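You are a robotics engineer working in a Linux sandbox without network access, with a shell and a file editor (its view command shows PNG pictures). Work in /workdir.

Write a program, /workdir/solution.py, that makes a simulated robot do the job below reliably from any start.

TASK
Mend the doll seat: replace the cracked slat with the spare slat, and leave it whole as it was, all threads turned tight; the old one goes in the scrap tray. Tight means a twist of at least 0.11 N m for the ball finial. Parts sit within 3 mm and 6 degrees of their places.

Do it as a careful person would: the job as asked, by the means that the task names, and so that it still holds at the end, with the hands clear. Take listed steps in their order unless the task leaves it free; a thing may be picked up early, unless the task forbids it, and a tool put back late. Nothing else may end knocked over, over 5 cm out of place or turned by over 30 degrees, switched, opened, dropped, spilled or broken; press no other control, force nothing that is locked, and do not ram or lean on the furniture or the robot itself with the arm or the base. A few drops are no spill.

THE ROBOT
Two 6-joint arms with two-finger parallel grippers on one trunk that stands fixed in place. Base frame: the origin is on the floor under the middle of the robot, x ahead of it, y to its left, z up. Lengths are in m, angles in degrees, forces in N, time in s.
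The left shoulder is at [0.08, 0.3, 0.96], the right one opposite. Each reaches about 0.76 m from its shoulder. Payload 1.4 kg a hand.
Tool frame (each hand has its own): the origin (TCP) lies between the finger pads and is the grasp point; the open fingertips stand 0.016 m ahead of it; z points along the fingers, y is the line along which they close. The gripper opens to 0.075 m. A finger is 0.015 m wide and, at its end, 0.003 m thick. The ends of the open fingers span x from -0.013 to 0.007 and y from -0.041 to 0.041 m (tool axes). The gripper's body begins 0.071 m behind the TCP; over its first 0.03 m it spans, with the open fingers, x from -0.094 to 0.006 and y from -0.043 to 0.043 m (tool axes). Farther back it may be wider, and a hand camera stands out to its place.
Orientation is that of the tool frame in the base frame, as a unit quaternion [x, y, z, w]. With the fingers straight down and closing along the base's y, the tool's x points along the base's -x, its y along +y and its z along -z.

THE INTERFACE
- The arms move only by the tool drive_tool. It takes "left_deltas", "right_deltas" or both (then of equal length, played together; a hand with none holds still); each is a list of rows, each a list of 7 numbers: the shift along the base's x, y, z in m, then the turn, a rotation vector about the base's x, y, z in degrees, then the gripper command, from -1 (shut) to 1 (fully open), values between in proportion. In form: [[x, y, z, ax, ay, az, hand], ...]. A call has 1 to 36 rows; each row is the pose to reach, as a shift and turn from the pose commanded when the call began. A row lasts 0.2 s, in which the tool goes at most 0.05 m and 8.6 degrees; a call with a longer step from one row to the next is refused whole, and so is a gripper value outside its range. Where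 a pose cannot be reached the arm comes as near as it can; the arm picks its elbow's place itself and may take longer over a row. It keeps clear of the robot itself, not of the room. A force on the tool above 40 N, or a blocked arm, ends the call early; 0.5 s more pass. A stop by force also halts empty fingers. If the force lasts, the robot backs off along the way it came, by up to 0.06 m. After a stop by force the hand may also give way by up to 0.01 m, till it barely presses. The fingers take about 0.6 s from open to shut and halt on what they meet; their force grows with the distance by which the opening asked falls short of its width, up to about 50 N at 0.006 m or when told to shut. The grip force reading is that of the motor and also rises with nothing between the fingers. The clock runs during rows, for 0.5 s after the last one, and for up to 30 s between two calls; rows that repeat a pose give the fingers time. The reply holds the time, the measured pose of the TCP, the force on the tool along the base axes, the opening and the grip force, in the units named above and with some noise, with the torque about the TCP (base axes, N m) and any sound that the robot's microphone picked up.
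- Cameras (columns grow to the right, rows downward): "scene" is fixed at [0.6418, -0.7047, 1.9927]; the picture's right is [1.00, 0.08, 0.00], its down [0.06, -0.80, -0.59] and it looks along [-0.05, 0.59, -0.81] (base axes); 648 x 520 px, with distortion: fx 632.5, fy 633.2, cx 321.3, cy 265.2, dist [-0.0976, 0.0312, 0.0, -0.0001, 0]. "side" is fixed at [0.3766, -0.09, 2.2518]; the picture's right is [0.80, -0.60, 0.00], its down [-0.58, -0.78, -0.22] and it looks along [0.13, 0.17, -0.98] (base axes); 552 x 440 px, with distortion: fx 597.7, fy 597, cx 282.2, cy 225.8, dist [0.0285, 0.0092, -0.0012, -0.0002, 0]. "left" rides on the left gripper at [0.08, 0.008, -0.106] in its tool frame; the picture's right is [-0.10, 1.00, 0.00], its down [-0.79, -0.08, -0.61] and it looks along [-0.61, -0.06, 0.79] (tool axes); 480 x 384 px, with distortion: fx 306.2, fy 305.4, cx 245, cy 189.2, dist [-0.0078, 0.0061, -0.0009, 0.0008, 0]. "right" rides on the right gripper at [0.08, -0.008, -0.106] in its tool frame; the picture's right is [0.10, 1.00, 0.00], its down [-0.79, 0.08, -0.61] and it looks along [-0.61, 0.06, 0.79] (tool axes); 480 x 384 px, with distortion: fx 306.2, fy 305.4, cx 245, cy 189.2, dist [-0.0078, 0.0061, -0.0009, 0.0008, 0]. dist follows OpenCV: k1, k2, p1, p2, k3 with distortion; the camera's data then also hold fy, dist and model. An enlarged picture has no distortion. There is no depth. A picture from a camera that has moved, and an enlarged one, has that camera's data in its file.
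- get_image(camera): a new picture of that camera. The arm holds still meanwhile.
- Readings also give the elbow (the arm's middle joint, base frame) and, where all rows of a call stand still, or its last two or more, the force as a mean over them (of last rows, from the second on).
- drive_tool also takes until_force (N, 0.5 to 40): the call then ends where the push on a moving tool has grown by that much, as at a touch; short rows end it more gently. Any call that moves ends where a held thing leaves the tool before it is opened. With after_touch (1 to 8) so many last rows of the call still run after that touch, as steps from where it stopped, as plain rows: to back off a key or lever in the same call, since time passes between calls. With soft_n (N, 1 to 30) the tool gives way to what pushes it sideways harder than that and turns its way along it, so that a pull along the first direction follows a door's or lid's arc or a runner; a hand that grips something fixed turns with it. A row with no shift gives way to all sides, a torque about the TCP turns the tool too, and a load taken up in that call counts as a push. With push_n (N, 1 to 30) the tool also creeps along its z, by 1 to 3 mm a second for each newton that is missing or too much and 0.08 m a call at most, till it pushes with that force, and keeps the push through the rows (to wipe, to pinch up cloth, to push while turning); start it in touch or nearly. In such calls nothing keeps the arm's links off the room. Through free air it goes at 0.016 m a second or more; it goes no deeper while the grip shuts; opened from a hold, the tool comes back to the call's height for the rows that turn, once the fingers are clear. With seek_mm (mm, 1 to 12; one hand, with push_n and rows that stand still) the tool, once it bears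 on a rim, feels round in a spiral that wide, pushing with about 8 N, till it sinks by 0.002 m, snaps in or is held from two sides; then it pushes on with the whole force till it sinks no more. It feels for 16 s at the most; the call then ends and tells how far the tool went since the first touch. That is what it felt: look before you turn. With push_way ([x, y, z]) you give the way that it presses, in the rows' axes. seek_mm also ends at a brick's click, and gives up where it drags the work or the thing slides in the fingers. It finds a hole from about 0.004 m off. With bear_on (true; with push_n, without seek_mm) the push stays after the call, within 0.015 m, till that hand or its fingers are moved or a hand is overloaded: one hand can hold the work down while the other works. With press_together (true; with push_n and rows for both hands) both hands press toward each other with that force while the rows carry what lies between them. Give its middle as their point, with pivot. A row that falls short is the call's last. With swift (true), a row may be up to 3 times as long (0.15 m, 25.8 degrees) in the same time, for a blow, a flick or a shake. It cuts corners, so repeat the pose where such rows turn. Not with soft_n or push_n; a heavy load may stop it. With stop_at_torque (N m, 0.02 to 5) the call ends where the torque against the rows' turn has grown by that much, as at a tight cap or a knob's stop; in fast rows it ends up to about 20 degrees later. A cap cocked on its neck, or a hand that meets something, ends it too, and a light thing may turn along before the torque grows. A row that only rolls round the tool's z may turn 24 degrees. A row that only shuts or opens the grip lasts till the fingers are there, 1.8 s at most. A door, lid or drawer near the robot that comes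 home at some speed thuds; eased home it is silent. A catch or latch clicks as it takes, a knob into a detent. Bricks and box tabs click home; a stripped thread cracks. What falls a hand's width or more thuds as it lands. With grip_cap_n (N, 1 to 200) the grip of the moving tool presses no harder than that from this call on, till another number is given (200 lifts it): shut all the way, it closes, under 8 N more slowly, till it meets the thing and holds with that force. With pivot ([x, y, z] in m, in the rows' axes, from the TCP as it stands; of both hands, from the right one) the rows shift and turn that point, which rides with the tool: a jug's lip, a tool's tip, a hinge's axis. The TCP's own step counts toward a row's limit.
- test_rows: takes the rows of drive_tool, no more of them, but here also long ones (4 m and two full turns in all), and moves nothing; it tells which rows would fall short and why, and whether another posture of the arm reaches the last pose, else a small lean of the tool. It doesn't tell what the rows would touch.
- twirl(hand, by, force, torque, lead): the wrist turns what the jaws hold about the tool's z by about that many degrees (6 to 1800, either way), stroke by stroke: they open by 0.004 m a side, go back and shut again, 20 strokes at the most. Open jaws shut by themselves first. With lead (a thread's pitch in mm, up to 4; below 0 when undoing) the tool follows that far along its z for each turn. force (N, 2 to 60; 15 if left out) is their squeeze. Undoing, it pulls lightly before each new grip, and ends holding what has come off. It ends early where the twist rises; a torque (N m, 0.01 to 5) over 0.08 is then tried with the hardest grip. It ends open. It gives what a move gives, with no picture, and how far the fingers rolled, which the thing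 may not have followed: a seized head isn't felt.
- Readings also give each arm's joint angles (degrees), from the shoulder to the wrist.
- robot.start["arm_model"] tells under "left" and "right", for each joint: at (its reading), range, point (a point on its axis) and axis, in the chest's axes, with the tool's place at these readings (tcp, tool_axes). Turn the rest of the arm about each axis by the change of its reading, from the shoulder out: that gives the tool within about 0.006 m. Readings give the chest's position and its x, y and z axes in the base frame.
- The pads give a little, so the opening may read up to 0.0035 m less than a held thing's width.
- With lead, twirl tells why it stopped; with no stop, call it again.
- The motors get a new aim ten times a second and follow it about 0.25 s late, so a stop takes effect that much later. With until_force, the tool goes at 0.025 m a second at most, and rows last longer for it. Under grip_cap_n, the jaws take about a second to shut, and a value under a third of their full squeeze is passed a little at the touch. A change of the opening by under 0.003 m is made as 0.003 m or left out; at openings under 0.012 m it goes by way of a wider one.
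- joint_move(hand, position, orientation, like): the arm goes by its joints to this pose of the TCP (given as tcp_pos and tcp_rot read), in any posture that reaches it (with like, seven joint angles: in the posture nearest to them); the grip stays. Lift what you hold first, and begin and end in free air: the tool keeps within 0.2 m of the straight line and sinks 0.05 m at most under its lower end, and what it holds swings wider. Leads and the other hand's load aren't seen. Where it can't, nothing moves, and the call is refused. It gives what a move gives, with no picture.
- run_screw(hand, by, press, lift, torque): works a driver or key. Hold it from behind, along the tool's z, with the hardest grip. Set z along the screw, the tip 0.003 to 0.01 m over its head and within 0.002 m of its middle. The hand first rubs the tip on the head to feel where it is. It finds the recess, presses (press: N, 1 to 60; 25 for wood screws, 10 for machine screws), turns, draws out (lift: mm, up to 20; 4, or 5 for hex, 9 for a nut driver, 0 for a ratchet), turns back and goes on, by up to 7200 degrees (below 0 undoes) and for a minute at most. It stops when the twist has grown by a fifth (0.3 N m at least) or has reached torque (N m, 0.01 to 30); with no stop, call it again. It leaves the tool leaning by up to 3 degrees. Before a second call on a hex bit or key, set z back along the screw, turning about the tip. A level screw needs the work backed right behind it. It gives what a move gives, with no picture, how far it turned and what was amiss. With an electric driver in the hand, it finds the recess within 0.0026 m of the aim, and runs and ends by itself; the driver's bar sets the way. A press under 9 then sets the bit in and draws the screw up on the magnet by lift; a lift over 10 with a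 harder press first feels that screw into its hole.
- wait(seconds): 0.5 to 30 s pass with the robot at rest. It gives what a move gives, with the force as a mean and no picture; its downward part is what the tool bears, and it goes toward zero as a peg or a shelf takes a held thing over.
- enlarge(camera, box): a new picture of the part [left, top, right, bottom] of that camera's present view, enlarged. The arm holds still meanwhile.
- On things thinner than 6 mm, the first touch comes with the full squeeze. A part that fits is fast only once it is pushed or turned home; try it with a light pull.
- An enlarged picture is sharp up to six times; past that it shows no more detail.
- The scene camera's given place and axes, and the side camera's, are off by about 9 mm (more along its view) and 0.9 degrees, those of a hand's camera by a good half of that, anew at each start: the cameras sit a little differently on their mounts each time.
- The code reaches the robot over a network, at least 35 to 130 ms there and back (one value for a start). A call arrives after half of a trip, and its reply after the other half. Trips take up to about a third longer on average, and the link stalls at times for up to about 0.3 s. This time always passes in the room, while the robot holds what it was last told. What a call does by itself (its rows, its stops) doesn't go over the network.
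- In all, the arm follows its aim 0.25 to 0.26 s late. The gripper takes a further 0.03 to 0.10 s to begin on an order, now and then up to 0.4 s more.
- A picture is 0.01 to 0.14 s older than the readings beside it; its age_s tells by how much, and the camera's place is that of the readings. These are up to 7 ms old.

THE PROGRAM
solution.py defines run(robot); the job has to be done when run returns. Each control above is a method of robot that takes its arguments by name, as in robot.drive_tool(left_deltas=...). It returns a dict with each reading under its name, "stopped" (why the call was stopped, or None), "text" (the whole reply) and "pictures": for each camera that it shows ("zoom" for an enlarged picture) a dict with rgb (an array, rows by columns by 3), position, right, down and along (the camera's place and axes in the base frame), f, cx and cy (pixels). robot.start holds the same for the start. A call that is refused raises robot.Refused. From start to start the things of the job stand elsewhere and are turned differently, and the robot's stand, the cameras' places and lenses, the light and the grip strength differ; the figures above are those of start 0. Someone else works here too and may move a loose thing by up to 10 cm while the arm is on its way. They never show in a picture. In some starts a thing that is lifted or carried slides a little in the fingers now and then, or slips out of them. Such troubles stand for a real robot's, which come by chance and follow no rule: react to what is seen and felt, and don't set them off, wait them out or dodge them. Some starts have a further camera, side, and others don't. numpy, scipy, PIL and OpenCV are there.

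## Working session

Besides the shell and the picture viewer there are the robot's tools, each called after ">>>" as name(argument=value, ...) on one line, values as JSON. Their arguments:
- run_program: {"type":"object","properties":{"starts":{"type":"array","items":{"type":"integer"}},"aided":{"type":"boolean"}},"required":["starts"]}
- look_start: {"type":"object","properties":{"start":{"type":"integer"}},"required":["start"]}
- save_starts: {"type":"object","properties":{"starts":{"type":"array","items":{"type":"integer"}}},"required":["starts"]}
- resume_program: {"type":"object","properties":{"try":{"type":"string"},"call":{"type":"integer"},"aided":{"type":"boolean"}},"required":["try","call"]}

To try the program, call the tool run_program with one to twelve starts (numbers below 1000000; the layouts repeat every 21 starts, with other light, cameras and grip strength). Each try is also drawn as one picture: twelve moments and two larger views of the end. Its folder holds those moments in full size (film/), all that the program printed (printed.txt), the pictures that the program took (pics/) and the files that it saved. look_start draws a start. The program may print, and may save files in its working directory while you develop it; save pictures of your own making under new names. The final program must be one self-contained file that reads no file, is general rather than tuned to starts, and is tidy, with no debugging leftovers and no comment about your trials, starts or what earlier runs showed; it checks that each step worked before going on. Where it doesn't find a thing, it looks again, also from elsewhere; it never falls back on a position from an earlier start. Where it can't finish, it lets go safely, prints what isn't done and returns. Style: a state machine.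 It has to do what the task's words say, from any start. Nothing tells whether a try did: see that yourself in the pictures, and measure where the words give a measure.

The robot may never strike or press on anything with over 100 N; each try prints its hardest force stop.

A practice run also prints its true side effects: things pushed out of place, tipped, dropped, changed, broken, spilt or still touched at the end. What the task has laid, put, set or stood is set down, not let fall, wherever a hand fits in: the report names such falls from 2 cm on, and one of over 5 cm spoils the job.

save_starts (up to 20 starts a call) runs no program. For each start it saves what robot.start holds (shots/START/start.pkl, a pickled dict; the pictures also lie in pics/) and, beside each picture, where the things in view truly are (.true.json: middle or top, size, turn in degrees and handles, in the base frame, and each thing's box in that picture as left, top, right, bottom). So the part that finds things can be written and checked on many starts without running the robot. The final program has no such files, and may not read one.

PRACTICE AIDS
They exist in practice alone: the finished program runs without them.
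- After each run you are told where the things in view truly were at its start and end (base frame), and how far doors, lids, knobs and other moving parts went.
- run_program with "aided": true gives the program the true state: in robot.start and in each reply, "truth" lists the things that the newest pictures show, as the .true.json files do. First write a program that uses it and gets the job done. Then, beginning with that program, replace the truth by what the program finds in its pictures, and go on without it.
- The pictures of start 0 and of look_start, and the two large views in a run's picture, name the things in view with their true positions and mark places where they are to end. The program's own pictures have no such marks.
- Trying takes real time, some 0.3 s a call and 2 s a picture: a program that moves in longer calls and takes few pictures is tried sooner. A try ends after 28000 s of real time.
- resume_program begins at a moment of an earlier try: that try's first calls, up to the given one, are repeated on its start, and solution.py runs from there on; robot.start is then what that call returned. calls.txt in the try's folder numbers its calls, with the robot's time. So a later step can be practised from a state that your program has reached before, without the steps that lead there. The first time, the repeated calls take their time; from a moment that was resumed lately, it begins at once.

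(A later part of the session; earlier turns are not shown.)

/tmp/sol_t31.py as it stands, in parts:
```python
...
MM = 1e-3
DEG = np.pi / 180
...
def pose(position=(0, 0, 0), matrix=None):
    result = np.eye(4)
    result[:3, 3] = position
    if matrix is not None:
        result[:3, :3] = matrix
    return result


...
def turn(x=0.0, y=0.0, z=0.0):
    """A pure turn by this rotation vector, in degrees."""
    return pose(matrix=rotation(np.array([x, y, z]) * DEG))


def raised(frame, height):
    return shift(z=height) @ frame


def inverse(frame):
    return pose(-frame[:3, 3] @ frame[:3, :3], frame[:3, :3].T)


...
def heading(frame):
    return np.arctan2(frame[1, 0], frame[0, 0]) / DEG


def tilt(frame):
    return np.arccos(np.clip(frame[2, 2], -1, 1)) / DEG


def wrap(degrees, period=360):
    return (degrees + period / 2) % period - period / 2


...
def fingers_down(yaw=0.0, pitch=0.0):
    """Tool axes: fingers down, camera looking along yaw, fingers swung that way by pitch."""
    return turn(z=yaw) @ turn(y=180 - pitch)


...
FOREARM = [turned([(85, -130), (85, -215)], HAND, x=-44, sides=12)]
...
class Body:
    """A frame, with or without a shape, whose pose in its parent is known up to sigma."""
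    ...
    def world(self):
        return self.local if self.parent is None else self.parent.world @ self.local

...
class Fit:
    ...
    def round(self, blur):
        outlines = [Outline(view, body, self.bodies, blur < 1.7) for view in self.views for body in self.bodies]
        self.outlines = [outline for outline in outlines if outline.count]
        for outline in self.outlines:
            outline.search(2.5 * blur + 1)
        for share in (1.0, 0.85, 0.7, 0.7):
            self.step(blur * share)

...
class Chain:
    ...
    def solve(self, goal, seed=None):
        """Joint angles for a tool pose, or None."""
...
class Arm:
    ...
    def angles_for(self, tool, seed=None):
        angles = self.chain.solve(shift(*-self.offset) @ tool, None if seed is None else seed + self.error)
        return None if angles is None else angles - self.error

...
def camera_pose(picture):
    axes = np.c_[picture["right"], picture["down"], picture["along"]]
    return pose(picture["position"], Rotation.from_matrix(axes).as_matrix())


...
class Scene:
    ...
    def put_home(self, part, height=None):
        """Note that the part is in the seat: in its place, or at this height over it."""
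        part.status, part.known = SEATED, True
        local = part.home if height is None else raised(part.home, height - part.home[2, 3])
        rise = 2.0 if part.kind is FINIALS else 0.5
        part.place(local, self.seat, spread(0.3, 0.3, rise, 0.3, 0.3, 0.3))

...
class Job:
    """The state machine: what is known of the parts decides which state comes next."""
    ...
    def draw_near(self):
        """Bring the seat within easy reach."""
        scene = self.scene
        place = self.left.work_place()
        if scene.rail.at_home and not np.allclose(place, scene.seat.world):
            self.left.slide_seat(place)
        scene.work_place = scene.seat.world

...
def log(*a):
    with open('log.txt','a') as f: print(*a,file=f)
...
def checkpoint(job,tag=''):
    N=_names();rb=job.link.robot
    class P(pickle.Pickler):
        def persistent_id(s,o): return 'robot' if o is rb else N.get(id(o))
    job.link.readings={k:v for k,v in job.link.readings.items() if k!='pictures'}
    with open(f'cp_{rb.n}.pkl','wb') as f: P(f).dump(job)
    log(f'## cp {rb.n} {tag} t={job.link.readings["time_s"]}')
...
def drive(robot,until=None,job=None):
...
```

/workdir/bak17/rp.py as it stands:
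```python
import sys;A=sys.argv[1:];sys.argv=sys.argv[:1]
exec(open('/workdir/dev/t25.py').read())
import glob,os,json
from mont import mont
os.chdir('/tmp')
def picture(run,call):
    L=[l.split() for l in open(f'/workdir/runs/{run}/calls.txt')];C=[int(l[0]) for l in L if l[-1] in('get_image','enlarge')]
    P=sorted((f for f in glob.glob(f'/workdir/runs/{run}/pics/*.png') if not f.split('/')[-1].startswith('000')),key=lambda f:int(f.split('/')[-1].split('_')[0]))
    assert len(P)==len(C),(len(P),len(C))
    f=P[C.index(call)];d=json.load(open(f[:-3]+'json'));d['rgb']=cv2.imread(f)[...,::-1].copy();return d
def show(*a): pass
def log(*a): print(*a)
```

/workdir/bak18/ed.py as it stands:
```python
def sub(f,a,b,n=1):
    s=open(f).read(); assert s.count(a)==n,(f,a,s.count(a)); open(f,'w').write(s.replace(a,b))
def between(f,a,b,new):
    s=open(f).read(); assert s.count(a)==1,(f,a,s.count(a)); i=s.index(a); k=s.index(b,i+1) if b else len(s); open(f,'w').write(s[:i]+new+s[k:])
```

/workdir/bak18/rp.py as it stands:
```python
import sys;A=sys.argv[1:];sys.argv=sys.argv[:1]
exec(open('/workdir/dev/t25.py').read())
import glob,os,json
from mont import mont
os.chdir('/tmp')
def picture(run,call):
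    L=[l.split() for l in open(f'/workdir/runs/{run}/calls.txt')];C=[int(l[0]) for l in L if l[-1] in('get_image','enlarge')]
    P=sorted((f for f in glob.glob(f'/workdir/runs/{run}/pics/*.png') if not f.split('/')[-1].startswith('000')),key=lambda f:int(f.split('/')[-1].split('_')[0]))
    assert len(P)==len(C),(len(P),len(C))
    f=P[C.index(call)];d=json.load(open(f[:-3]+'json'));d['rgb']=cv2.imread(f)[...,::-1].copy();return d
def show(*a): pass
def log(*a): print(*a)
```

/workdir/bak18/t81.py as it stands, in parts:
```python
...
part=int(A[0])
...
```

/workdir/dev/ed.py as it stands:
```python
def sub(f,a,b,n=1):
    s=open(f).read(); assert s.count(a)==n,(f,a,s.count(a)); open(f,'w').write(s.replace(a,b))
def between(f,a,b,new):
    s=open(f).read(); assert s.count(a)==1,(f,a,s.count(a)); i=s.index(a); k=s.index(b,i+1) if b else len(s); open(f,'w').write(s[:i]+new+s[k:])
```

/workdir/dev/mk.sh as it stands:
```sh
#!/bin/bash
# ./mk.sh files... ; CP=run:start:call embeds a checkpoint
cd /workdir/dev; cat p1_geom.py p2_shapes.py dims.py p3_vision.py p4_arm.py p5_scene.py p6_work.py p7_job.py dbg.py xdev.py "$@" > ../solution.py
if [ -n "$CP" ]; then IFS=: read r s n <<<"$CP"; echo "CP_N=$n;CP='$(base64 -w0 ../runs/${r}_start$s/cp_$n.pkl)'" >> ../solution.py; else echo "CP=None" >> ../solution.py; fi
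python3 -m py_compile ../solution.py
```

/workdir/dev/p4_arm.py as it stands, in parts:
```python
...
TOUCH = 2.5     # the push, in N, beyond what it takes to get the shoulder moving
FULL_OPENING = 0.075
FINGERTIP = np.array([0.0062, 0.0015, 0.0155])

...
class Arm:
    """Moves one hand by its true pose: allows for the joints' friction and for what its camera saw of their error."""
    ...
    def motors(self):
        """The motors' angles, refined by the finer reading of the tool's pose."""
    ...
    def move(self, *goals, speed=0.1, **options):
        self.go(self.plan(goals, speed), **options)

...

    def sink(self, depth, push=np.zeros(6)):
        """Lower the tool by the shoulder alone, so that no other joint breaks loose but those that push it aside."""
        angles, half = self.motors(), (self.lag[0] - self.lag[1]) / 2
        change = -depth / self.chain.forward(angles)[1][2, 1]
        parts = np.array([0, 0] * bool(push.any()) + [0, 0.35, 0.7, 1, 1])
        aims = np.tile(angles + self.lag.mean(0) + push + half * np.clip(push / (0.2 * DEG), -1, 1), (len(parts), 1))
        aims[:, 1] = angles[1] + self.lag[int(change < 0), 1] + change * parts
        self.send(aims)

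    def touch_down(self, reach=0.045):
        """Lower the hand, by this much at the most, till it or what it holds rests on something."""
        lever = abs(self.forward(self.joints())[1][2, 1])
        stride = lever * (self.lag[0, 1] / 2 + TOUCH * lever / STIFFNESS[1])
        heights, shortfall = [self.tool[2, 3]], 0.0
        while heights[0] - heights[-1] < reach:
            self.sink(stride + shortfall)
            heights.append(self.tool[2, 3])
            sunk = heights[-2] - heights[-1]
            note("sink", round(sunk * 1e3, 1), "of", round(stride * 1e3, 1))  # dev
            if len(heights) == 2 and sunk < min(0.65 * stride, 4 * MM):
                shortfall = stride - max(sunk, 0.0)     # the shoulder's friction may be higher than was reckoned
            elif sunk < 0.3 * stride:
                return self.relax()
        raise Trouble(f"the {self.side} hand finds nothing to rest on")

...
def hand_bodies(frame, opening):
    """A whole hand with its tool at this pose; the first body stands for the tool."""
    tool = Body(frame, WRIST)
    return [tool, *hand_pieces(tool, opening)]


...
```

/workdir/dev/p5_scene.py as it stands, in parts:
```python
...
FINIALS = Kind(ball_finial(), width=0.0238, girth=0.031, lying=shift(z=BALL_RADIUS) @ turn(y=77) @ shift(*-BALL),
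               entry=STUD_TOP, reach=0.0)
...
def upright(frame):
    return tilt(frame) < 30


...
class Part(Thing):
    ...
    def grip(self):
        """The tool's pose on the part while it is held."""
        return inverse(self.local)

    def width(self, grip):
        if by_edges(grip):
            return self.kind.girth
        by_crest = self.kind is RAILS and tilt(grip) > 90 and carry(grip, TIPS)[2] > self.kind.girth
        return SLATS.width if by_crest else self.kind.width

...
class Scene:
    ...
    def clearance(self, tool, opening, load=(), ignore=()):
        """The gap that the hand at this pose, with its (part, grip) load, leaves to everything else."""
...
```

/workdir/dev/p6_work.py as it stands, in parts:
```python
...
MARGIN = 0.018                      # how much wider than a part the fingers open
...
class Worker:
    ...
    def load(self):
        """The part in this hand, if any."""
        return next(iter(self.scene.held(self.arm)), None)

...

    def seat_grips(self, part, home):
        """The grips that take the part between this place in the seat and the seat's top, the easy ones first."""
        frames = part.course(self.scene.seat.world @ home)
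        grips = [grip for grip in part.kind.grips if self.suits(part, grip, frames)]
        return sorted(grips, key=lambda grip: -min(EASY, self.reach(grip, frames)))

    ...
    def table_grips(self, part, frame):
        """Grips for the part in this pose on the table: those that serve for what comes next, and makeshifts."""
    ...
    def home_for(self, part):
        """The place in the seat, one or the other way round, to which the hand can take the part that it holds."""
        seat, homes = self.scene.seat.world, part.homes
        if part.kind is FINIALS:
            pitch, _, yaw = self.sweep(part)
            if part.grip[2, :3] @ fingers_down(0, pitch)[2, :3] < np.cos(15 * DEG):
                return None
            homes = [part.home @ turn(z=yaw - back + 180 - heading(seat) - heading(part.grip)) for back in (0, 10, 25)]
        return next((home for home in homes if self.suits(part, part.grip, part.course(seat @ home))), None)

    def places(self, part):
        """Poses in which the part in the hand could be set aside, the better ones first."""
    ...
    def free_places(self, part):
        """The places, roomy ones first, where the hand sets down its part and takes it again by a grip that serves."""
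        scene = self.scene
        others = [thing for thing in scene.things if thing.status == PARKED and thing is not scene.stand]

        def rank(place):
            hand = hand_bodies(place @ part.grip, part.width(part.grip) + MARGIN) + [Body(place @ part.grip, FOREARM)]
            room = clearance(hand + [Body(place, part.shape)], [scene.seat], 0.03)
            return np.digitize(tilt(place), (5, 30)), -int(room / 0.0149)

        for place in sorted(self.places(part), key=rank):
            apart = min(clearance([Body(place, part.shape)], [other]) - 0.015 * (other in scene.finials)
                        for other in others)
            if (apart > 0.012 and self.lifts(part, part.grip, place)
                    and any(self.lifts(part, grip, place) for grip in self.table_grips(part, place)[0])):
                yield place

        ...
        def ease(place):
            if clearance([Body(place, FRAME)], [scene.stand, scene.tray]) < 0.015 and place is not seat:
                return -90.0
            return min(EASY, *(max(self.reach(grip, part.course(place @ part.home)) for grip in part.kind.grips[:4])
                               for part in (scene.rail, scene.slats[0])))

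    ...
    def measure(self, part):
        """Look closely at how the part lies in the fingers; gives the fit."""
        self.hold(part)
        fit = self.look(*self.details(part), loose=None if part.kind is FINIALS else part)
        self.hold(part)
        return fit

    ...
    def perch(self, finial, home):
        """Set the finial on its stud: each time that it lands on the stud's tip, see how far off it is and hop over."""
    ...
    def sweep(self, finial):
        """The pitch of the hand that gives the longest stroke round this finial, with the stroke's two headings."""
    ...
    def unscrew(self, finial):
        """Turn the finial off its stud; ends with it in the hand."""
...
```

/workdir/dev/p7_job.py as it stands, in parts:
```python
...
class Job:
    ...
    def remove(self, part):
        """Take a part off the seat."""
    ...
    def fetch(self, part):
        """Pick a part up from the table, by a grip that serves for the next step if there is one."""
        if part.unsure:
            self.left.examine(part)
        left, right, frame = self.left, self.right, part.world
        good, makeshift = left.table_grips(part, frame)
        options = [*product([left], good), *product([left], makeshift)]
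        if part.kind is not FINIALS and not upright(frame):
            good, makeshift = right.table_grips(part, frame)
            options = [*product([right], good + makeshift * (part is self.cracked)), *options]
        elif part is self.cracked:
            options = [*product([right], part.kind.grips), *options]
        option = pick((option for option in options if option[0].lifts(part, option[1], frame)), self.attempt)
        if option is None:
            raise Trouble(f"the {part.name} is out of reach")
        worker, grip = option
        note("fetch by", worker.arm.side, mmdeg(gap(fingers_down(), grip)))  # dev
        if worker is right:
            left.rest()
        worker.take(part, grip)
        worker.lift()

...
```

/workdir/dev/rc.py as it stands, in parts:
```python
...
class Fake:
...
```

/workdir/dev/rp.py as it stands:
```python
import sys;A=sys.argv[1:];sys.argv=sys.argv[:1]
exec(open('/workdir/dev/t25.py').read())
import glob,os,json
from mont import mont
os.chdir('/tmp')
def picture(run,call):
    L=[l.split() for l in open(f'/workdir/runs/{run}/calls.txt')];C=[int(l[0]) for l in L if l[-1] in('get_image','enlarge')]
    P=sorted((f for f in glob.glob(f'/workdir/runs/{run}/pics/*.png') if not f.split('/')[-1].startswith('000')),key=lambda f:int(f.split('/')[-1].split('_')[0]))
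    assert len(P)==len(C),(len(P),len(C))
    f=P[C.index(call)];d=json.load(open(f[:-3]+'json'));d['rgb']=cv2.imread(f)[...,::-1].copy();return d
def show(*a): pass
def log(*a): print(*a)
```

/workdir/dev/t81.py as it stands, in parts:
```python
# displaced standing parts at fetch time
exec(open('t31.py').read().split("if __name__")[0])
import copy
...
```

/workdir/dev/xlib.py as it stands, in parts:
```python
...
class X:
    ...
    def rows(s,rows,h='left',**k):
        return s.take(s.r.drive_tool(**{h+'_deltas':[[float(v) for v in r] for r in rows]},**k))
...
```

```bash
cd /workdir/dev; cat > /tmp/edit3.py <<'E'
import sys;sys.path.insert(0,'/workdir/dev')
from ed import *
sub('p6_work.py',''' for back in (0, 10, 25)]
''',''' for back in (0, 10, 25)]
        elif part.width(part.grip) != part.kind.width or part.grip[0, 3] * part.grip[0, 0] < 4 * MM:
            return None     # a makeshift grip, with which the camera does not see both ends
''')
between('p6_work.py','''            hand = hand_bodies(place @ part.grip, part.width(part.grip) + MARGIN)''','''        for place in sorted(self.places(part), key=rank):''','''            return np.digitize(tilt(place), (5, 30)), self.crowding(part, place, part.grip, Body(place, part.shape))

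''')
sub('p6_work.py','''    def seat_grips(self''','''    def crowding(self, part, frame, grip, *bodies):
        """A rank for how near the seat these bodies come, and the hand when it takes the part in this pose."""
        hand = hand_bodies(frame @ grip, part.width(grip) + MARGIN) + [Body(frame @ grip, FOREARM)]
        return -int(clearance([*hand, *bodies], [self.scene.seat], 0.03) / 0.0149)

    def seat_grips(self''')
between('p7_job.py','''        good, makeshift = left.table_grips(part, frame)''','''        elif part is self.cracked:
            options = [*product([right], part.kind.grips)''','''
        def choices(worker):
            roomy_first = partial(sorted, key=partial(worker.crowding, part, frame))
            return [[(worker, grip) for grip in roomy_first(grips)] for grips in worker.table_grips(part, frame)]

        options = sum(choices(left), [])
        if part.kind is not FINIALS and not upright(frame):
            good, makeshift = choices(right)
            options = good + makeshift * (part is self.cracked) + options
''')
# brace in touch_down
sub('p4_arm.py','''    def sink(self, depth, push=np.zeros(6)):''','''    def sink(self, depth, push=np.zeros(6), brace=0.0):''')
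sub('p4_arm.py','''        aims[:, 1] = angles[1] + self.lag[int(change < 0), 1] + change * parts
''','''        aims[:, 1] = angles[1] + self.lag[int(change < 0), 1] + change * parts
        aims[:, 2] += brace * half[2] * parts
''')
sub('p4_arm.py','self.sink(stride + shortfall)','self.sink(stride + shortfall, brace=BRACE)')
sub('p4_arm.py','FULL_OPENING = 0.075\n','BRACE = 0.0\nFULL_OPENING = 0.075\n')
E
python3 /tmp/edit3.py; sed -n '206,236p' p7_job.py
cat > e31.py <<'E'
IN=[None];_send=Arm.send
def send(self,aims,**o):
    b=self.motors();r=_send(self,aims,**o)
    if IN[0] is not None: log('   S',IN[0],sys._getframe(1).f_code.co_name,((self.motors()-b)/DEG).round(2))
    return r
import sys
Arm.send=send
def run(robot):
    global BRACE
    j=drive(robot,'remove');w=j.left;f=j.scene.finials[1];DRAW[0]=False
    j.remove(f);checkpoint(j,'held')
    for k in range(6):
        BRACE=(0,.5)[k%2];log('TRY',k,BRACE,'lag',(w.arm.lag/DEG).round(2).tolist())
        home=w.home_for(f);IN[0]=BRACE
        try: w.perch(f,home);log('RESULT',BRACE,'ok')
        except Trouble as e: log('RESULT',BRACE,e)
        IN[0]=None;w.arm.move(raised(w.arm.tool,.02),speed=.02);w.measure(f)
E
./mk.sh e31.py
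```

```text
    def fetch(self, part):
        """Pick a part up from the table, by a grip that serves for the next step if there is one."""
        if part.unsure:
            self.left.examine(part)
        left, right, frame = self.left, self.right, part.world

        def choices(worker):
            roomy_first = partial(sorted, key=partial(worker.crowding, part, frame))
            return [[(worker, grip) for grip in roomy_first(grips)] for grips in worker.table_grips(part, frame)]

        options = sum(choices(left), [])
        if part.kind is not FINIALS and not upright(frame):
            good, makeshift = choices(right)
            options = good + makeshift * (part is self.cracked) + options
        elif part is self.cracked:
            options = [*product([right], part.kind.grips), *options]
        option = pick((option for option in options if option[0].lifts(part, option[1], frame)), self.attempt)
        if option is None:
            raise Trouble(f"the {part.name} is out of reach")
        worker, grip = option
        note("fetch by", worker.arm.side, mmdeg(gap(fingers_down(), grip)))  # dev
        if worker is right:
            left.rest()
        worker.take(part, grip)
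        worker.lift()

    def fit(self, part):
        """Put the part in the left hand into the seat."""
        home = self.left.home_for(part)
        if part.kind is FINIALS:
```

>>> run_program(starts=[109,101,103,107], aided=true)

```text
start 109: the program ran to its end; ended at 931 s after 743 calls; force stops 0; side effects: dc finial1 is still touched; picture: runs/078_start109/film.png
truly, at the start (base frame, m): doll seat frame middle [0.444, 0.078, 0.815], turned 2.0 degrees; spare slat middle [0.199, 0.287, 0.746], turned -37.0 degrees; back slat middle [0.442, 0.137, 0.835], turned 2.0 degrees; back slat middle [0.442, 0.137, 0.869], turned 2.0 degrees; top rail middle [0.442, 0.137, 0.903], turned 2.0 degrees; ball finial middle [0.37, 0.134, 0.916], turned 2.0 degrees; ball finial middle [0.514, 0.14, 0.916], turned 2.0 degrees; cracked slat middle [0.442, 0.137, 0.801], turned 2.0 degrees; scrap top [0.636, -0.122, 0.724], turned -56.0 degrees; slat stand middle [0.216, 0.311, 0.73], turned -37.0 degrees; scrap tray middle [0.636, -0.122, 0.737], turned -56.0 degrees
truly, at the end (base frame, m): doll seat frame middle [0.461, 0.096, 0.815], turned 2.0 degrees; back slat middle [0.458, 0.154, 0.835], turned 2.0 degrees; back slat middle [0.459, 0.154, 0.869], turned 2.0 degrees; top rail middle [0.459, 0.155, 0.903], turned 2.0 degrees; ball finial middle [0.387, 0.152, 0.916], turned 2.0 degrees; ball finial middle [0.527, 0.152, 0.949], turned 87.0 degrees; cracked slat middle [0.459, 0.155, 0.801], turned 2.0 degrees; scrap top [0.636, -0.122, 0.724], turned -56.0 degrees; scrap tray middle [0.636, -0.122, 0.737], turned -56.0 degrees; doll seat leaflet middle [0.853, -0.01, 0.853], turned -45.0 degrees; slat stand middle [0.216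, 0.311, 0.73], turned -37.0 degrees

start 101: the program crashed; ended at 592 s after 410 calls; force stops 0; side effects: dc finial1 is still touched; picture: runs/078_start101/film.png
truly, at the start (base frame, m): doll seat frame middle [0.468, 0.306, 0.815], turned -86.0 degrees; spare slat middle [0.21, 0.453, 0.746], turned -46.0 degrees; back slat middle [0.527, 0.311, 0.835], turned -86.0 degrees; back slat middle [0.527, 0.311, 0.869], turned -86.0 degrees; top rail middle [0.527, 0.311, 0.903], turned -86.0 degrees; ball finial middle [0.521, 0.382, 0.916], turned -86.0 degrees; ball finial middle [0.532, 0.239, 0.916], turned -86.0 degrees; cracked slat middle [0.527, 0.311, 0.801], turned -86.0 degrees; scrap top [0.654, 0.015, 0.724], turned -67.0 degrees; slat stand middle [0.231, 0.474, 0.73], turned -46.0 degrees; scrap tray middle [0.654, 0.015, 0.737], turned -67.0 degrees
truly, at the end (base frame, m): doll seat frame middle [0.443, 0.265, 0.815], turned -52.0 degrees; spare slat middle [0.21, 0.453, 0.746], turned -46.0 degrees; back slat middle [0.489, 0.302, 0.835], turned -52.0 degrees; back slat middle [0.489, 0.302, 0.869], turned -52.0 degrees; top rail middle [0.49, 0.302, 0.903], turned -52.0 degrees; ball finial middle [0.445, 0.358, 0.916], turned -52.0 degrees; ball finial middle [0.536, 0.241, 0.932], turned 13.0 degrees; cracked slat middle [0.49, 0.302, 0.801], turned -52.0 degrees; scrap top [0.654, 0.015, 0.724], turned -67.0 degrees; scrap tray middle [0.654, 0.015, 0.737], turned -67.0 degrees; doll seat leaflet middle [0.909, 0.218, 0.853], turned -45.0 degrees; slat stand middle [0.231, 0.474, 0.73], turned -46.0 degrees
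Traceback (most recent call last):
  File "solution.py", line 2859, in run
    IN[0]=None;w.arm.move(raised(w.arm.tool,.02),speed=.02);w.measure(f)
               ~~~~~~~~~~^^^^^^^^^^^^^^^^^^^^^^^^^^^^^^^^^^
  File "solution.py", line 888, in move
    self.go(self.plan(goals, speed), **options)
            ~~~~~~~~~^^^^^^^^^^^^^^
  File "solution.py", line 877, in plan
    raise Trouble(f"the {self.side} arm cannot reach {moved(frame, step * part)[:3, 3].round(3)}")
<run_path>.Trouble: the left arm cannot reach [0.54 0.25 0.96]

start 103: the program ran to its end; ended at 637 s after 461 calls; force stops 0; side effects: dc finial1 is still touched; picture: runs/078_start103/film.png
truly, at the start (base frame, m): doll seat frame middle [0.513, 0.309, 0.815], turned 12.0 degrees; spare slat middle [0.216, 0.444, 0.746], turned -63.0 degrees; back slat middle [0.501, 0.367, 0.835], turned 12.0 degrees; back slat middle [0.501, 0.367, 0.869], turned 12.0 degrees; top rail middle [0.501, 0.367, 0.903], turned 12.0 degrees; ball finial middle [0.43, 0.352, 0.916], turned 12.0 degrees; ball finial middle [0.571, 0.382, 0.916], turned 12.0 degrees; cracked slat middle [0.501, 0.367, 0.801], turned 12.0 degrees; scrap top [0.61, -0.006, 0.724], turned -46.0 degrees; slat stand middle [0.243, 0.457, 0.73], turned -63.0 degrees; glue bottle middle [0.28, 0.945, 1.106], turned -45.0 degrees; scrap tray middle [0.61, -0.006, 0.737], turned -46.0 degrees
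truly, at the end (base frame, m): doll seat frame middle [0.506, 0.316, 0.815], turned 9.0 degrees; spare slat middle [0.216, 0.444, 0.746], turned -63.0 degrees; back slat middle [0.497, 0.374, 0.835], turned 8.0 degrees; back slat middle [0.497, 0.374, 0.869], turned 9.0 degrees; top rail middle [0.498, 0.375, 0.903], turned 9.0 degrees; ball finial middle [0.426, 0.364, 0.916], turned 9.0 degrees; ball finial middle [0.571, 0.386, 0.943], turned 59.0 degrees; cracked slat middle [0.497, 0.374, 0.801], turned 8.0 degrees; scrap top [0.61, -0.006, 0.724], turned -46.0 degrees; slat stand middle [0.243, 0.457, 0.73], turned -63.0 degrees; scrap tray middle [0.61, -0.006, 0.737], turned -46.0 degrees

start 107: the program ran to its end; ended at 746 s after 533 calls; force stops 0; side effects: dc finial1 is still touched; picture: runs/078_start107/film.png
truly, at the start (base frame, m): doll seat frame middle [0.501, 0.189, 0.815], turned -7.0 degrees; spare slat middle [0.256, 0.422, 0.746], turned -53.0 degrees; back slat middle [0.508, 0.248, 0.835], turned -7.0 degrees; back slat middle [0.508, 0.248, 0.869], turned -7.0 degrees; top rail middle [0.508, 0.248, 0.903], turned -7.0 degrees; ball finial middle [0.437, 0.257, 0.916], turned -7.0 degrees; ball finial middle [0.579, 0.239, 0.916], turned -7.0 degrees; cracked slat middle [0.508, 0.248, 0.801], turned -7.0 degrees; scrap top [0.688, -0.031, 0.724], turned -38.0 degrees; slat stand middle [0.28, 0.44, 0.73], turned -53.0 degrees; scrap tray middle [0.688, -0.031, 0.737], turned -38.0 degrees
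truly, at the end (base frame, m): doll seat frame middle [0.496, 0.217, 0.815], turned -10.0 degrees; spare slat middle [0.256, 0.422, 0.746], turned -53.0 degrees; back slat middle [0.506, 0.274, 0.835], turned -10.0 degrees; back slat middle [0.506, 0.274, 0.869], turned -10.0 degrees; top rail middle [0.506, 0.275, 0.903], turned -10.0 degrees; ball finial middle [0.435, 0.287, 0.916], turned -10.0 degrees; ball finial middle [0.58, 0.262, 0.943], turned 20.0 degrees; cracked slat middle [0.506, 0.274, 0.801], turned -10.0 degrees; scrap top [0.688, -0.031, 0.724], turned -38.0 degrees; doll seat leaflet middle [0.902, 0.144, 0.853], turned -37.0 degrees; scrap tray middle [0.688, -0.031, 0.737], turned -38.0 degrees; slat stand middle [0.28, 0.44, 0.73], turned -53.0 degrees
```

```bash
cd /workdir/dev; cp final.py ../solution.py; cat > t87.py <<'E'
import sys,re,glob,numpy as np
np.set_printoptions(precision=2,suppress=True,linewidth=200)
for f in sorted(glob.glob(f'/workdir/runs/{sys.argv[1]}_start*/log.txt')):
    print(f);D={};n=0;res=[]
    for l in open(f):
        if l.startswith('   S'):
            _,b,k=l.split()[:3];D.setdefault((b,k),[]).append(np.array(l[l.index('[')+1:l.index(']')].split(),float))
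        if 'PECK' in l: n+=1
        if l.startswith('RESULT'): res.append((l.split()[1],n,l.split()[2]=='ok'));n=0
        if l.startswith('TRY 0') or l.startswith('TRY 5') or ' lift ' in l: print(l.strip())
    print(res)
    for k,v in sorted(D.items()): print(' ',k,len(v),'mean',np.mean(v,0),'sd',np.std(v,0))
E
python3 t87.py 078; grep -v "look#\|truth" ../runs/078_start109/log.txt | sed -n '/TRY 1/,/TRY 2/p' | cut -c1-110 | head -60
```

```text
/workdir/runs/078_start101/log.txt
420 lift 17.5 hand 9.7
TRY 0 0 lag [[0.37, 1.5, 0.87, 1.29, 1.01, 0.84], [-0.32, -2.15, -1.11, -1.04, -0.91, -1.06]]
[('0', 2, True), ('0.5', 7, False)]
  ('0', 'follow') 2 mean [-0.08 -2.11  3.52 -2.62  0.3  -4.41] sd [0.9  3.7  1.93 0.61 0.99 4.79]
  ('0', 'nudge') 24 mean [ 0.    0.01 -0.05 -0.01 -0.04 -0.  ] sd [0.08 0.32 0.21 0.23 0.12 0.03]
  ('0', 'relax') 2 mean [ 0.04 -0.14 -0.2   0.22  0.01 -0.01] sd [0.06 0.03 0.01 0.01 0.03 0.03]
  ('0', 'sink') 4 mean [-0.03  0.65  0.05 -0.15 -0.01  0.02] sd [0.05 0.54 0.14 0.13 0.02 0.05]
  ('0.5', 'follow') 5 mean [ 0.11 -0.34  1.17 -1.16  0.29 -0.97] sd [0.53 0.94 3.17 1.56 0.98 2.03]
  ('0.5', 'nudge') 79 mean [ 0.   -0.05 -0.06  0.06 -0.02  0.  ] sd [0.07 0.24 0.49 0.24 0.17 0.04]
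  ('0.5', 'relax') 7 mean [-0.02 -0.15 -0.52  0.23  0.01 -0.02] sd [0.07 0.08 0.46 0.12 0.07 0.05]
  ('0.5', 'sink') 14 mean [ 0.02  0.78 -0.1  -0.03  0.    0.01] sd [0.05 0.57 0.25 0.13 0.06 0.04]
/workdir/runs/078_start103/log.txt
435 lift 16.2 hand 8.7
TRY 0 0 lag [[0.22, 1.82, 0.97, 1.69, 0.97, 1.16], [-0.32, -1.9, -1.95, -1.58, -1.05, -1.26]]
TRY 5 0.5 lag [[0.22, 1.67, 0.91, 1.59, 1.11, 1.21], [-0.32, -2.06, -1.65, -1.51, -0.93, -1.12]]
[('0', 2, True), ('0.5', 2, True), ('0', 2, True), ('0.5', 2, True), ('0', 2, True), ('0.5', 2, True)]
  ('0', 'follow') 9 mean [ 0.08 -0.44  1.4  -0.95  0.7   0.86] sd [0.44 1.2  6.36 5.77 1.5  1.74]
  ('0', 'nudge') 36 mean [ 0.   -0.05 -0.01  0.03 -0.08  0.04] sd [0.04 0.3  0.07 0.11 0.19 0.14]
  ('0', 'relax') 6 mean [ 0.01 -0.16 -0.04 -0.    0.02 -0.04] sd [0.05 0.04 0.1  0.05 0.05 0.03]
  ('0', 'sink') 12 mean [ 0.01  0.59 -0.14 -0.    0.08 -0.01] sd [0.04 0.44 0.12 0.14 0.08 0.04]
  ('0.5', 'follow') 11 mean [-0.01 -1.16  2.68 -2.57  0.09 -0.86] sd [0.59 1.37 5.11 4.35 1.49 2.28]
  ('0.5', 'nudge') 46 mean [-0.   -0.05 -0.    0.04 -0.09  0.05] sd [0.06 0.21 0.05 0.25 0.25 0.15]
  ('0.5', 'relax') 6 mean [ 0.02 -0.14 -0.03  0.01  0.   -0.01] sd [0.07 0.03 0.04 0.06 0.02 0.03]
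  ('0.5', 'sink') 12 mean [ 0.01  0.53 -0.06 -0.06  0.1  -0.04] sd [0.05 0.44 0.05 0.11 0.13 0.05]
/workdir/runs/078_start107/log.txt
482 lift 16.8 hand 9.8
TRY 0 0 lag [[0.31, 1.6, 0.91, 1.43, 1.08, 1.04], [-0.48, -1.98, -1.33, -1.19, -1.19, -1.36]]
TRY 5 0.5 lag [[0.31, 1.6, 1.13, 1.54, 1.34, 0.9], [-0.48, -2.44, -1.56, -1.77, -1.19, -1.08]]
[('0', 2, True), ('0.5', 2, True), ('0', 2, True), ('0.5', 3, True), ('0', 2, True), ('0.5', 2, True)]
  ('0', 'follow') 9 mean [ 0.16 -0.84  1.82 -1.46  0.63  0.09] sd [0.14 0.76 6.43 5.79 0.69 0.68]
  ('0', 'nudge') 60 mean [-0.01 -0.02 -0.01  0.02 -0.07  0.04] sd [0.06 0.44 0.11 0.2  0.22 0.14]
  ('0', 'relax') 6 mean [-0.01 -0.12 -0.23  0.15  0.01 -0.03] sd [0.04 0.02 0.06 0.04 0.01 0.05]
  ('0', 'sink') 12 mean [-0.01  0.56  0.06 -0.13  0.07 -0.01] sd [0.04 0.36 0.19 0.13 0.07 0.04]
  ('0.5', 'follow') 9 mean [ 0.06 -1.03  2.59 -2.59  0.16 -1.02] sd [0.22 1.53 6.11 5.29 0.68 1.93]
  ('0.5', 'nudge') 58 mean [-0.01 -0.04 -0.    0.03 -0.07  0.03] sd [0.05 0.19 0.1  0.24 0.22 0.13]
  ('0.5', 'relax') 7 mean [-0.   -0.16 -0.19  0.15  0.03  0.01] sd [0.06 0.02 0.05 0.03 0.03 0.04]
  ('0.5', 'sink') 13 mean [-0.01  0.47  0.11 -0.16  0.06 -0.01] sd [0.05 0.41 0.13 0.14 0.08 0.02]
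/workdir/runs/078_start109/log.txt
404 lift 16.3 hand 9.8
TRY 0 0 lag [[0.44, 1.61, 0.97, 1.29, 1.05, 1.19], [-0.47, -2.09, -1.32, -1.25, -0.97, -1.44]]
TRY 5 0.5 lag [[0.44, 1.68, 0.71, 1.28, 1.22, 1.02], [-0.47, -2.32, -1.41, -1.18, -0.97, -1.13]]
[('0', 7, True), ('0.5', 3, True), ('0', 6, True), ('0.5', 4, True), ('0', 4, True), ('0.5', 7, False)]
  ('0', 'follow') 8 mean [ 0.26 -0.55  1.58 -1.18  0.67  0.56] sd [0.23 1.44 8.58 7.13 0.95 1.15]
  ('0', 'nudge') 175 mean [-0.01 -0.04 -0.02  0.01 -0.02  0.  ] sd [0.06 0.43 0.25 0.28 0.19 0.05]
  ('0', 'relax') 17 mean [ 0.01 -0.16 -0.2   0.21  0.04  0.01] sd [0.05 0.04 0.07 0.05 0.04 0.03]
  ('0', 'sink') 34 mean [ 0.01  0.57 -0.05 -0.03  0.06  0.01] sd [0.06 0.41 0.33 0.25 0.1  0.04]
  ('0.5', 'follow') 8 mean [ 0.14 -1.82  4.04 -3.63  0.54 -1.26] sd [0.14 1.3  6.5  5.08 0.7  2.71]
  ('0.5', 'nudge') 129 mean [ 0.   -0.06 -0.02  0.02 -0.05  0.01] sd [0.05 0.47 0.21 0.18 0.21 0.08]
  ('0.5', 'relax') 14 mean [ 0.01 -0.17 -0.21  0.21  0.05 -0.  ] sd [0.06 0.03 0.1  0.07 0.03 0.03]
  ('0.5', 'sink') 28 mean [-0.01  0.53  0.05 -0.1   0.06 -0.01] sd [0.04 0.44 0.22 0.18 0.1  0.04]
TRY 1 0.5 lag [[0.44, 1.4, 0.97, 1.14, 1.07, 1.11], [-0.47, -2.06, -1.19, -1.11, -0.97, -1.44]]
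   S 0.5 follow [ 0.27 -2.67 -2.38  0.02  0.96 -5.61]
   S 0.5 follow [ -0.12  -2.44  13.06 -10.22   0.21   0.22]
539 align [-0.71 -0.93 -2.42 -0.56 -0.37 -0.75]
   S 0.5 sink [-0.04  1.14  0.52 -0.6  -0.09 -0.12]
542 sink 11.3 of 11.9
   S 0.5 sink [-0.01  0.12  0.02 -0.1  -0.    0.  ]
543 sink 1.0 of 11.9
   S 0.5 relax [ 0.01 -0.14 -0.28  0.26  0.05  0.02]
544 PECK [0.96 1.91 2.3 ] spot [6.07 1.65] cot 2.22 drop 0.00 next [ 0.9 -0. ]
   S 0.5 nudge [ 0.05 -1.21  0.46  0.05  0.02 -0.03]
   S 0.5 nudge [-0.06  0.36  0.13 -0.08  0.03  0.02]
   S 0.5 nudge [ 0.03  0.05 -0.03 -0.   -0.    0.01]
   S 0.5 nudge [ 0.07 -0.    0.    0.01  0.    0.03]
   S 0.5 nudge [-0.06  0.44 -0.09  0.08 -0.04 -0.03]
   S 0.5 nudge [-0.11 -0.14  0.   -0.07  0.   -0.03]
   S 0.5 nudge [ 0.01  0.04  0.02  0.   -1.47  0.32]
   S 0.5 nudge [ 0.04 -0.06  0.06 -0.03 -0.04 -0.1 ]
   S 0.5 nudge [-0.06  0.02 -0.07  0.04 -0.09  0.03]
   S 0.5 nudge [ 0.09  0.   -0.    0.    0.   -0.03]
   S 0.5 nudge [-0.05 -0.02 -0.01 -0.02 -0.04 -0.02]
   S 0.5 nudge [-0.01 -0.   -0.   -0.   -0.06 -0.  ]
   S 0.5 sink [ 0.08  0.19  0.28 -0.21  0.02  0.06]
559 sink 2.7 of 11.9
   S 0.5 sink [ 0.03  0.21 -0.19  0.08  0.06 -0.01]
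560 sink 0.7 of 11.9
   S 0.5 relax [-0.06 -0.1  -0.51  0.42  0.09 -0.05]
561 PECK [-4.09  1.65  1.99] spot [0.36 1.4 ] cot 2.09 drop 0.14 next [ 1.1 -0. ]
   S 0.5 nudge [ 0.05 -1.2   0.63 -0.1  -0.    0.05]
   S 0.5 nudge [ 0.07  0.79 -0.01  0.01  0.02  0.  ]
   S 0.5 nudge [-0.04 -0.04  0.03 -0.    0.01 -0.02]
   S 0.5 nudge [-0.01  0.03 -0.11  0.02 -0.03  0.03]
   S 0.5 nudge [-0.06 -0.04  0.07 -0.02 -0.   -0.02]
   S 0.5 nudge [ 0.05 -0.03 -0.29 -0.03  0.03  0.  ]
   S 0.5 nudge [ 0.02 -0.    0.05 -0.33  0.15  0.01]
   S 0.5 sink [ 0.08  0.63 -0.   -0.14  0.1   0.  ]
571 sink 4.8 of 11.9
   S 0.5 sink [ 0.    0.36  0.12 -0.17  0.28 -0.  ]
572 sink 3.0 of 11.9
   S 0.5 relax [-0.01 -0.18 -0.19  0.22 -0.02 -0.02]
573 PECK [-2.65  0.11 -1.17] spot [ 2.04 -0.18] cot 2.14 drop 3.36 next [ 1. -0.]
RESULT 0.5 ok
TRY 2 0 lag [[0.44, 1.52, 1.02, 1.18, 1.15, 1.11], [-0.47, -2.25, -1.29, -1.27, -0.97, -1.3]]
```

```bash
cd /workdir/dev; grep -v "look#\|truth" ../runs/078_start101/log.txt | sed -n '/TRY 1/,/TRY 2/p' | cut -c1-100 | sed 's/   S 0.5 //' | sed -n '22,75p'; python3 - <<'E'
import pickle
for s in (101,109,103,107):
    f=open(f'/workdir/runs/078_start{s}/reads.pkl','rb');R=[]
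    try:
        while 1: R.append(pickle.load(f))
    except EOFError: pass
    for n,r in R[-5:-2]: print(s,n,r['left_joint angles'])
E
```

```text
nudge [ 0.01 -0.36 -0.07  0.01 -0.04 -0.03]
nudge [ 0.01  0.21 -0.07  0.03 -0.    0.01]
nudge [-0.01 -0.07  0.09 -0.03  0.   -0.  ]
nudge [-0.02 -0.01 -0.    0.    0.   -0.01]
nudge [-0.12 -0.16  0.37 -0.02  0.01 -0.03]
nudge [ 0.13  0.03 -0.07  0.01 -0.09  0.01]
nudge [-0.04 -0.01  0.07 -0.25 -0.18  0.02]
nudge [-0.06  0.   -0.01  0.03 -0.05  0.01]
nudge [ 0.01 -0.07  0.14 -0.49 -0.   -0.01]
nudge [-0.   -0.01 -0.8   0.79 -0.1  -0.02]
nudge [ 0.02  0.07 -0.12  0.02  0.03  0.02]
sink [ 0.06  1.11  0.23 -0.17 -0.04 -0.04]
499 sink 9.6 of 11.7
sink [ 0.06  0.62 -0.51  0.04 -0.01  0.13]
501 sink 2.6 of 11.7
relax [-0.11 -0.3  -0.19  0.24 -0.13  0.08]
502 PECK [-0.49 -0.95 -0.58] spot [ 0.5  -0.96] cot 1.21 drop 1.40 next [ 0.5 -0. ]
nudge [-0.    0.04 -1.21  0.33 -0.01 -0.01]
nudge [ 0.07 -0.17 -0.12  0.03  0.07  0.04]
nudge [-0.05  0.02  0.51  0.11 -0.06 -0.03]
nudge [-0.03 -0.84  0.94 -0.22  0.03  0.01]
nudge [-0.13  0.39 -0.55 -0.05 -0.   -0.06]
nudge [-0.02  0.06 -0.27  0.39  0.12 -0.03]
nudge [-0.02 -0.05 -0.9  -0.06 -0.07  0.07]
nudge [ 0.04  0.03 -0.01  0.06 -0.02 -0.07]
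nudge [ 0.01  0.    0.02 -0.08  0.03 -0.  ]
nudge [ 0.04  0.08  0.18  0.07 -0.03 -0.01]
nudge [-0.06 -0.11  0.11 -0.16 -0.02  0.09]
sink [ 0.03  1.16  0.17 -0.12  0.01  0.02]
515 sink 9.7 of 11.9
sink [ 0.1   0.21 -0.16  0.09  0.01  0.01]
516 sink 0.9 of 11.9
relax [ 0.01 -0.06 -0.39  0.24  0.03 -0.02]
517 PECK [ 0.73 -2.38  0.6 ] spot [ 1.64 -2.39] cot 1.21 drop 0.15 next [ 0.4 -0. ]
nudge [-0.15 -1.1   0.68 -0.03  0.09  0.03]
nudge [ 0.05  0.08 -0.22  0.08 -0.11 -0.  ]
nudge [ 0.19  0.56 -0.36  0.03  0.03  0.03]
nudge [-0.06 -0.05  0.27 -0.02  0.03 -0.04]
nudge [ 0.04 -0.24 -0.61 -0.15 -0.02  0.01]
nudge [ 0.03  0.25 -0.98  0.25  0.06 -0.01]
nudge [-0.02 -0.25  0.05  0.53 -0.13  0.03]
sink [-0.08  1.65 -0.07 -0.05  0.   -0.01]
527 sink 12.5 of 11.9
sink [ 0.02  0.1   0.01 -0.09 -0.01 -0.02]
529 sink 0.8 of 11.9
relax [ 0.05 -0.1  -0.41  0.28  0.04  0.  ]
530 PECK [ 0.49 -3.8   0.89] spot [ 1.58 -3.81] cot 1.21 drop 0.01 next [ 0.4 -0. ]
nudge [-0.01 -0.08  0.02  0.    0.03 -0.01]
nudge [ 0.   -0.29 -0.45 -0.14 -0.01  0.01]
nudge [-0.04 -0.01 -0.16  0.02 -0.01 -0.02]
nudge [ 0.06  0.02 -0.07  0.03  0.01  0.02]
nudge [-0.12 -0.03  0.32  0.04  0.01 -0.03]
nudge [ 0.1  -0.18  0.33  0.03 -0.    0.05]
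nudge [ 0.03  0.07 -0.14  0.86 -0.02 -0.05]Traceback (most recent call last):
  File "<stdin>", line 7, in <module>
KeyError: 'left_joint angles'
```

```bash
cd /workdir/dev; cat > t88.py <<'E'
exec(open('rc.py').read())
np.set_printoptions(precision=2,suppress=True,linewidth=200)
j=Job(Fake(105));arm=j.left.arm;rows=[]
for run in sorted(glob.glob('/workdir/runs/07[146]_start*')):
    L=[l.split() for l in open(f'{run}/calls.txt')];C=[int(l[0]) for l in L if l[-1] in('get_image','enlarge')];K={int(l[0]):l[-1] for l in L}
    P=sorted((f for f in glob.glob(f'{run}/pics/*.png') if not f.split('/')[-1].startswith('000')),key=lambda f:int(f.split('/')[-1].split('_')[0]))
    seq=[];G=[]
    for i,(n,f) in enumerate(zip(C,P)):
        if n>700 and 'left' in f and K.get(n+1)=='enlarge' and K.get(n+2)=='drive_tool' and n-C[i-1]>3:
            T=camera_pose(json.load(open(f[:-3]+'json')))@inverse(arm.mount);a=arm.chain.solve(T)
            if a is None: continue
            if not G or n-G[-1][-1][0]>60: G.append([])
            G[-1].append((n,a/DEG))
    for g in G:
        A=np.array([a for _,a in g]);rows.append((A[0][2],run[-12:],len(g),A[0][2:].round(),np.abs(np.diff(A[:,2])).mean().round(2) if len(g)>1 else 0))
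for r in sorted(rows,key=lambda r:r[0]): print(r[1][-3:],*r[2:],end=' | ')
E
python3 t88.py
```

```text
101 10 [ 49.  81. 101.  80.] 0.88 | t90 2 [ 54.  70. 121.  73.] 0.38 | 100 2 [ 54.  64. 117.  55.] 0.11 | 109 26 [ 55.  77. 127.  88.] 1.3 | t91 3 [ 57.  62. 119.  53.] 0.61 | t93 4 [ 57.  74. 123.  76.] 0.27 | t68 2 [ 57.  79. 114.  88.] 0.77 | t77 2 [ 58.  64. 118.  62.] 0.04 | 106 2 [ 58.  53. 115.  46.] 0.53 | t97 2 [ 58.  70. 123.  73.] 1.0 | 107 2 [ 58.  54. 121.  53.] 0.95 | t98 2 [ 59.  63. 118.  63.] 0.35 | t93 2 [ 59.  68. 119.  69.] 0.15 | t72 2 [ 59.  72. 120.  74.] 0.06 | t75 3 [ 60.  56. 118.  59.] 0.75 | t92 2 [ 60.  80. 109.  87.] 0.65 | 108 2 [ 60.  60. 120.  57.] 0.09 | t89 2 [ 60.  77. 112.  80.] 0.83 | t70 2 [ 62.  57. 119.  47.] 0.11 | t74 4 [ 62.  59. 123.  52.] 0.05 | 104 3 [ 62.  61. 127.  60.] 0.54 | t73 7 [ 63.  60. 113.  51.] 0.38 | t94 3 [ 63.  66. 119.  63.] 0.08 | t96 2 [ 63.  51. 118.  54.] 0.32 | t95 2 [ 63.  59. 125.  51.] 0.17 | t66 5 [ 64.  54. 121.  50.] 0.17 | t67 2 [ 64.  66. 120.  75.] 0.1 | 110 2 [ 64.  78. 100.  83.] 0.13 | t71 2 [ 64.  74. 111.  77.] 0.28 | t76 3 [ 65.  62. 122.  65.] 0.14 | t99 2 [ 66.  45. 113.  34.] 0.09 | t96 2 [66. 75. 98. 86.] 0.31 | t88 3 [ 67.  60. 120.  67.] 0.25 | t75 3 [70. 73. 98. 87.] 0.18 | 102 2 [71. 77. 98. 81.] 0.02 | t77 2 [72. 72. 98. 81.] 0.33 | 106 2 [72. 74. 88. 79.] 0.11 | t73 2 [ 74.  78. 100.  84.] 0.28 | 104 2 [ 75.  74. 101.  80.] 0.56 | t94 2 [75. 79. 99. 83.] 0.17 | 101 2 [75. 73. 90. 79.] 0.05 | t74 2 [ 76.  74. 102.  78.] 0.44 | t95 3 [78. 75. 90. 73.] 0.09 | t99 2 [79. 75. 91. 79.] 0.24 | t98 2 [79. 71. 87. 77.] 0.29 | t91 2 [79. 76. 87. 75.] 0.36 | 107 2 [81. 70. 91. 80.] 0.14 | 100 2 [82. 68. 85. 75.] 0.17 | t97 2 [82. 73. 95. 83.] 0.02 | t76 2 [84. 73. 91. 81.] 0.07 | 108 2 [85.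 74. 92. 80.] 0.71 | t70 2 [86. 72. 88. 75.] 0.03 | t66 2 [87. 72. 90. 78.] 0.26 | t67 2 [91. 68. 88. 79.] 0.13 | t88 2 [92. 67. 90. 80.] 0.23 | t90 2 [93. 66. 90. 74.] 0.1 | 109 4 [94. 67. 89. 79.] 0.16 | t93 5 [96. 68. 93. 79.] 0.34 | t72 6 [98. 68. 95. 82.] 0.32 | t71 2 [100.  68.  90.  78.] 0.19 | t92 2 [101.  68.  89.  77.] 0.19 | t68 3 [101.  68.  95.  78.] 0.29 | t89 2 [102.  68.  92.  76.] 0.21 | 102 2 [102.  70.  89.  79.] 0.18 | 110 2 [104.  69.  91.  77.] 0.2 | 
```

```bash
cd /workdir/dev; cat > /tmp/edit4.py <<'E'
import sys;sys.path.insert(0,'/workdir/dev')
from ed import *
sub('p4_arm.py','''    def sink(self, depth, push=np.zeros(6), brace=0.0):''','''    def sink(self, depth, push=np.zeros(6)):''')
sub('p4_arm.py','''        aims[:, 2] += brace * half[2] * parts
''','')
sub('p4_arm.py','self.sink(stride + shortfall, brace=BRACE)','self.sink(stride + shortfall)')
sub('p4_arm.py','BRACE = 0.0\n','')
between('p6_work.py','''            pitch, _, yaw = self.sweep(part)''','''        elif part.width(part.grip) != part.kind.width''','''            pitch, first, last = self.sweep(part)
            if part.grip[2, :3] @ fingers_down(0, pitch)[2, :3] < np.cos(15 * DEG):
                return None
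            wound_up = part.home @ turn(z=last + 180 - heading(seat) - heading(part.grip))
            homes = [wound_up @ turn(z=-back) for back in np.arange(0, last - first - 115, 10)]
            homes = [home for home in homes if self.arm.ease(seat @ home @ part.grip, 50) > 13]
            homes += [wound_up @ turn(z=-back) for back in (0, 10, 25)]
''')
E
python3 /tmp/edit4.py; ./mk.sh e26.py; cp ../solution.py /tmp/sol_t31.py; cp final.py ../solution.py
cat > t89.py <<'E'
exec(open('t31.py').read().split("if __name__")[0])
for n in range(21):
    j=world(n,0);j.draw_near();w=j.left;o=[]
    for f in j.scene.finials:
        unscrew(w,f);p,a,b=w.sweep(f);h=w.home_for(f);T=j.scene.seat.world@h@f.grip
        o.append(f"p{p} sw{b-a:.0f} back{wrap(b-heading(T)-180):.0f} {(w.arm.angles_for(T)/DEG).round()[2:4]}");j.scene.put_home(f)
    print(n,*o)
E
python3 t89.py
(OMP_NUM_THREADS=1 timeout 500 python3 t81.py 0 rail,middle 4 > /tmp/a0 2>&1 &  OMP_NUM_THREADS=1 timeout 500 python3 t81.py 1 rail,middle 4 > /tmp/a1 2>&1; wait); cat /tmp/a0 /tmp/a1
```

```text
0 p0 sw170 back0 [91. 67.] p30 sw140 back10 [64. 63.]
1 p10 sw170 back0 [77. 71.] p36 sw90 back0 [60. 52.]
2 p0 sw170 back0 [85. 69.] p36 sw100 back0 [59. 55.]
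3 p0 sw170 back0 [91. 67.] p30 sw110 back0 [55. 64.]
4 p0 sw170 back0 [94. 67.] p30 sw140 back10 [64. 63.]
5 p0 sw170 back0 [106.  64.] p10 sw170 back0 [60. 78.]
6 p0 sw170 back0 [93. 67.] p30 sw120 back0 [57. 66.]
7 p0 sw170 back0 [90. 68.] p36 sw120 back0 [57. 62.]
8 p0 sw170 back0 [105.  64.] p10 sw170 back0 [62. 77.]
9 p0 sw170 back0 [98. 65.] p30 sw150 back10 [65. 65.]
10 p0 sw170 back0 [77. 72.] p30 sw120 back0 [59. 65.]
11 p0 sw170 back0 [79. 71.] p36 sw130 back10 [66. 55.]
12 p10 sw170 back10 [64. 74.] p36 sw100 back0 [57. 56.]
13 p0 sw170 back-0 [85. 69.] p30 sw130 back10 [66. 59.]
14 p10 sw170 back0 [70. 74.] p30 sw130 back10 [66. 59.]
15 p0 sw170 back0 [85. 69.] p36 sw110 back0 [56. 59.]
16 p0 sw170 back0 [76. 72.] p30 sw100 back0 [55. 61.]
17 p10 sw170 back0 [73. 73.] p20 sw150 back20 [65. 66.]
18 p0 sw170 back0 [107.  64.] p0 sw170 back0 [77. 72.]
19 p0 sw170 back0 [87. 69.] p36 sw110 back0 [57. 59.]
20 p10 sw170 back10 [65. 74.] p30 sw130 back10 [64. 60.]
0 16 .... .... 
2 40 +[ms [0.49 0.52] seat150 oth9 fetc:ms out of reach][ms [0.46 0.57] seat200 oth10 fetc:ms out of reach]. .... 
4 16 .... .... 
6 23 .... ++.+ 
8 13 .... .... 
10 13 .... .... 
12 22 +... ++++ 
14 17 .... ++.+ 
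16 21 ++.. .... 
18 11 .... ...+ 
20 20 .... .+++ 
1 25 ++++ +..+ 
3 14 +... ...+ 
5 13 .... .... 
7 25 ..+[ms [0.4  0.48] seat200 oth9 fetc:ms out of reach] .... 
9 16 ...+ .... 
11 18 .... .... 
13 23 .... .... 
15 16 .... .... 
17 19 .... .+++ 
19 16 .... .... 
```

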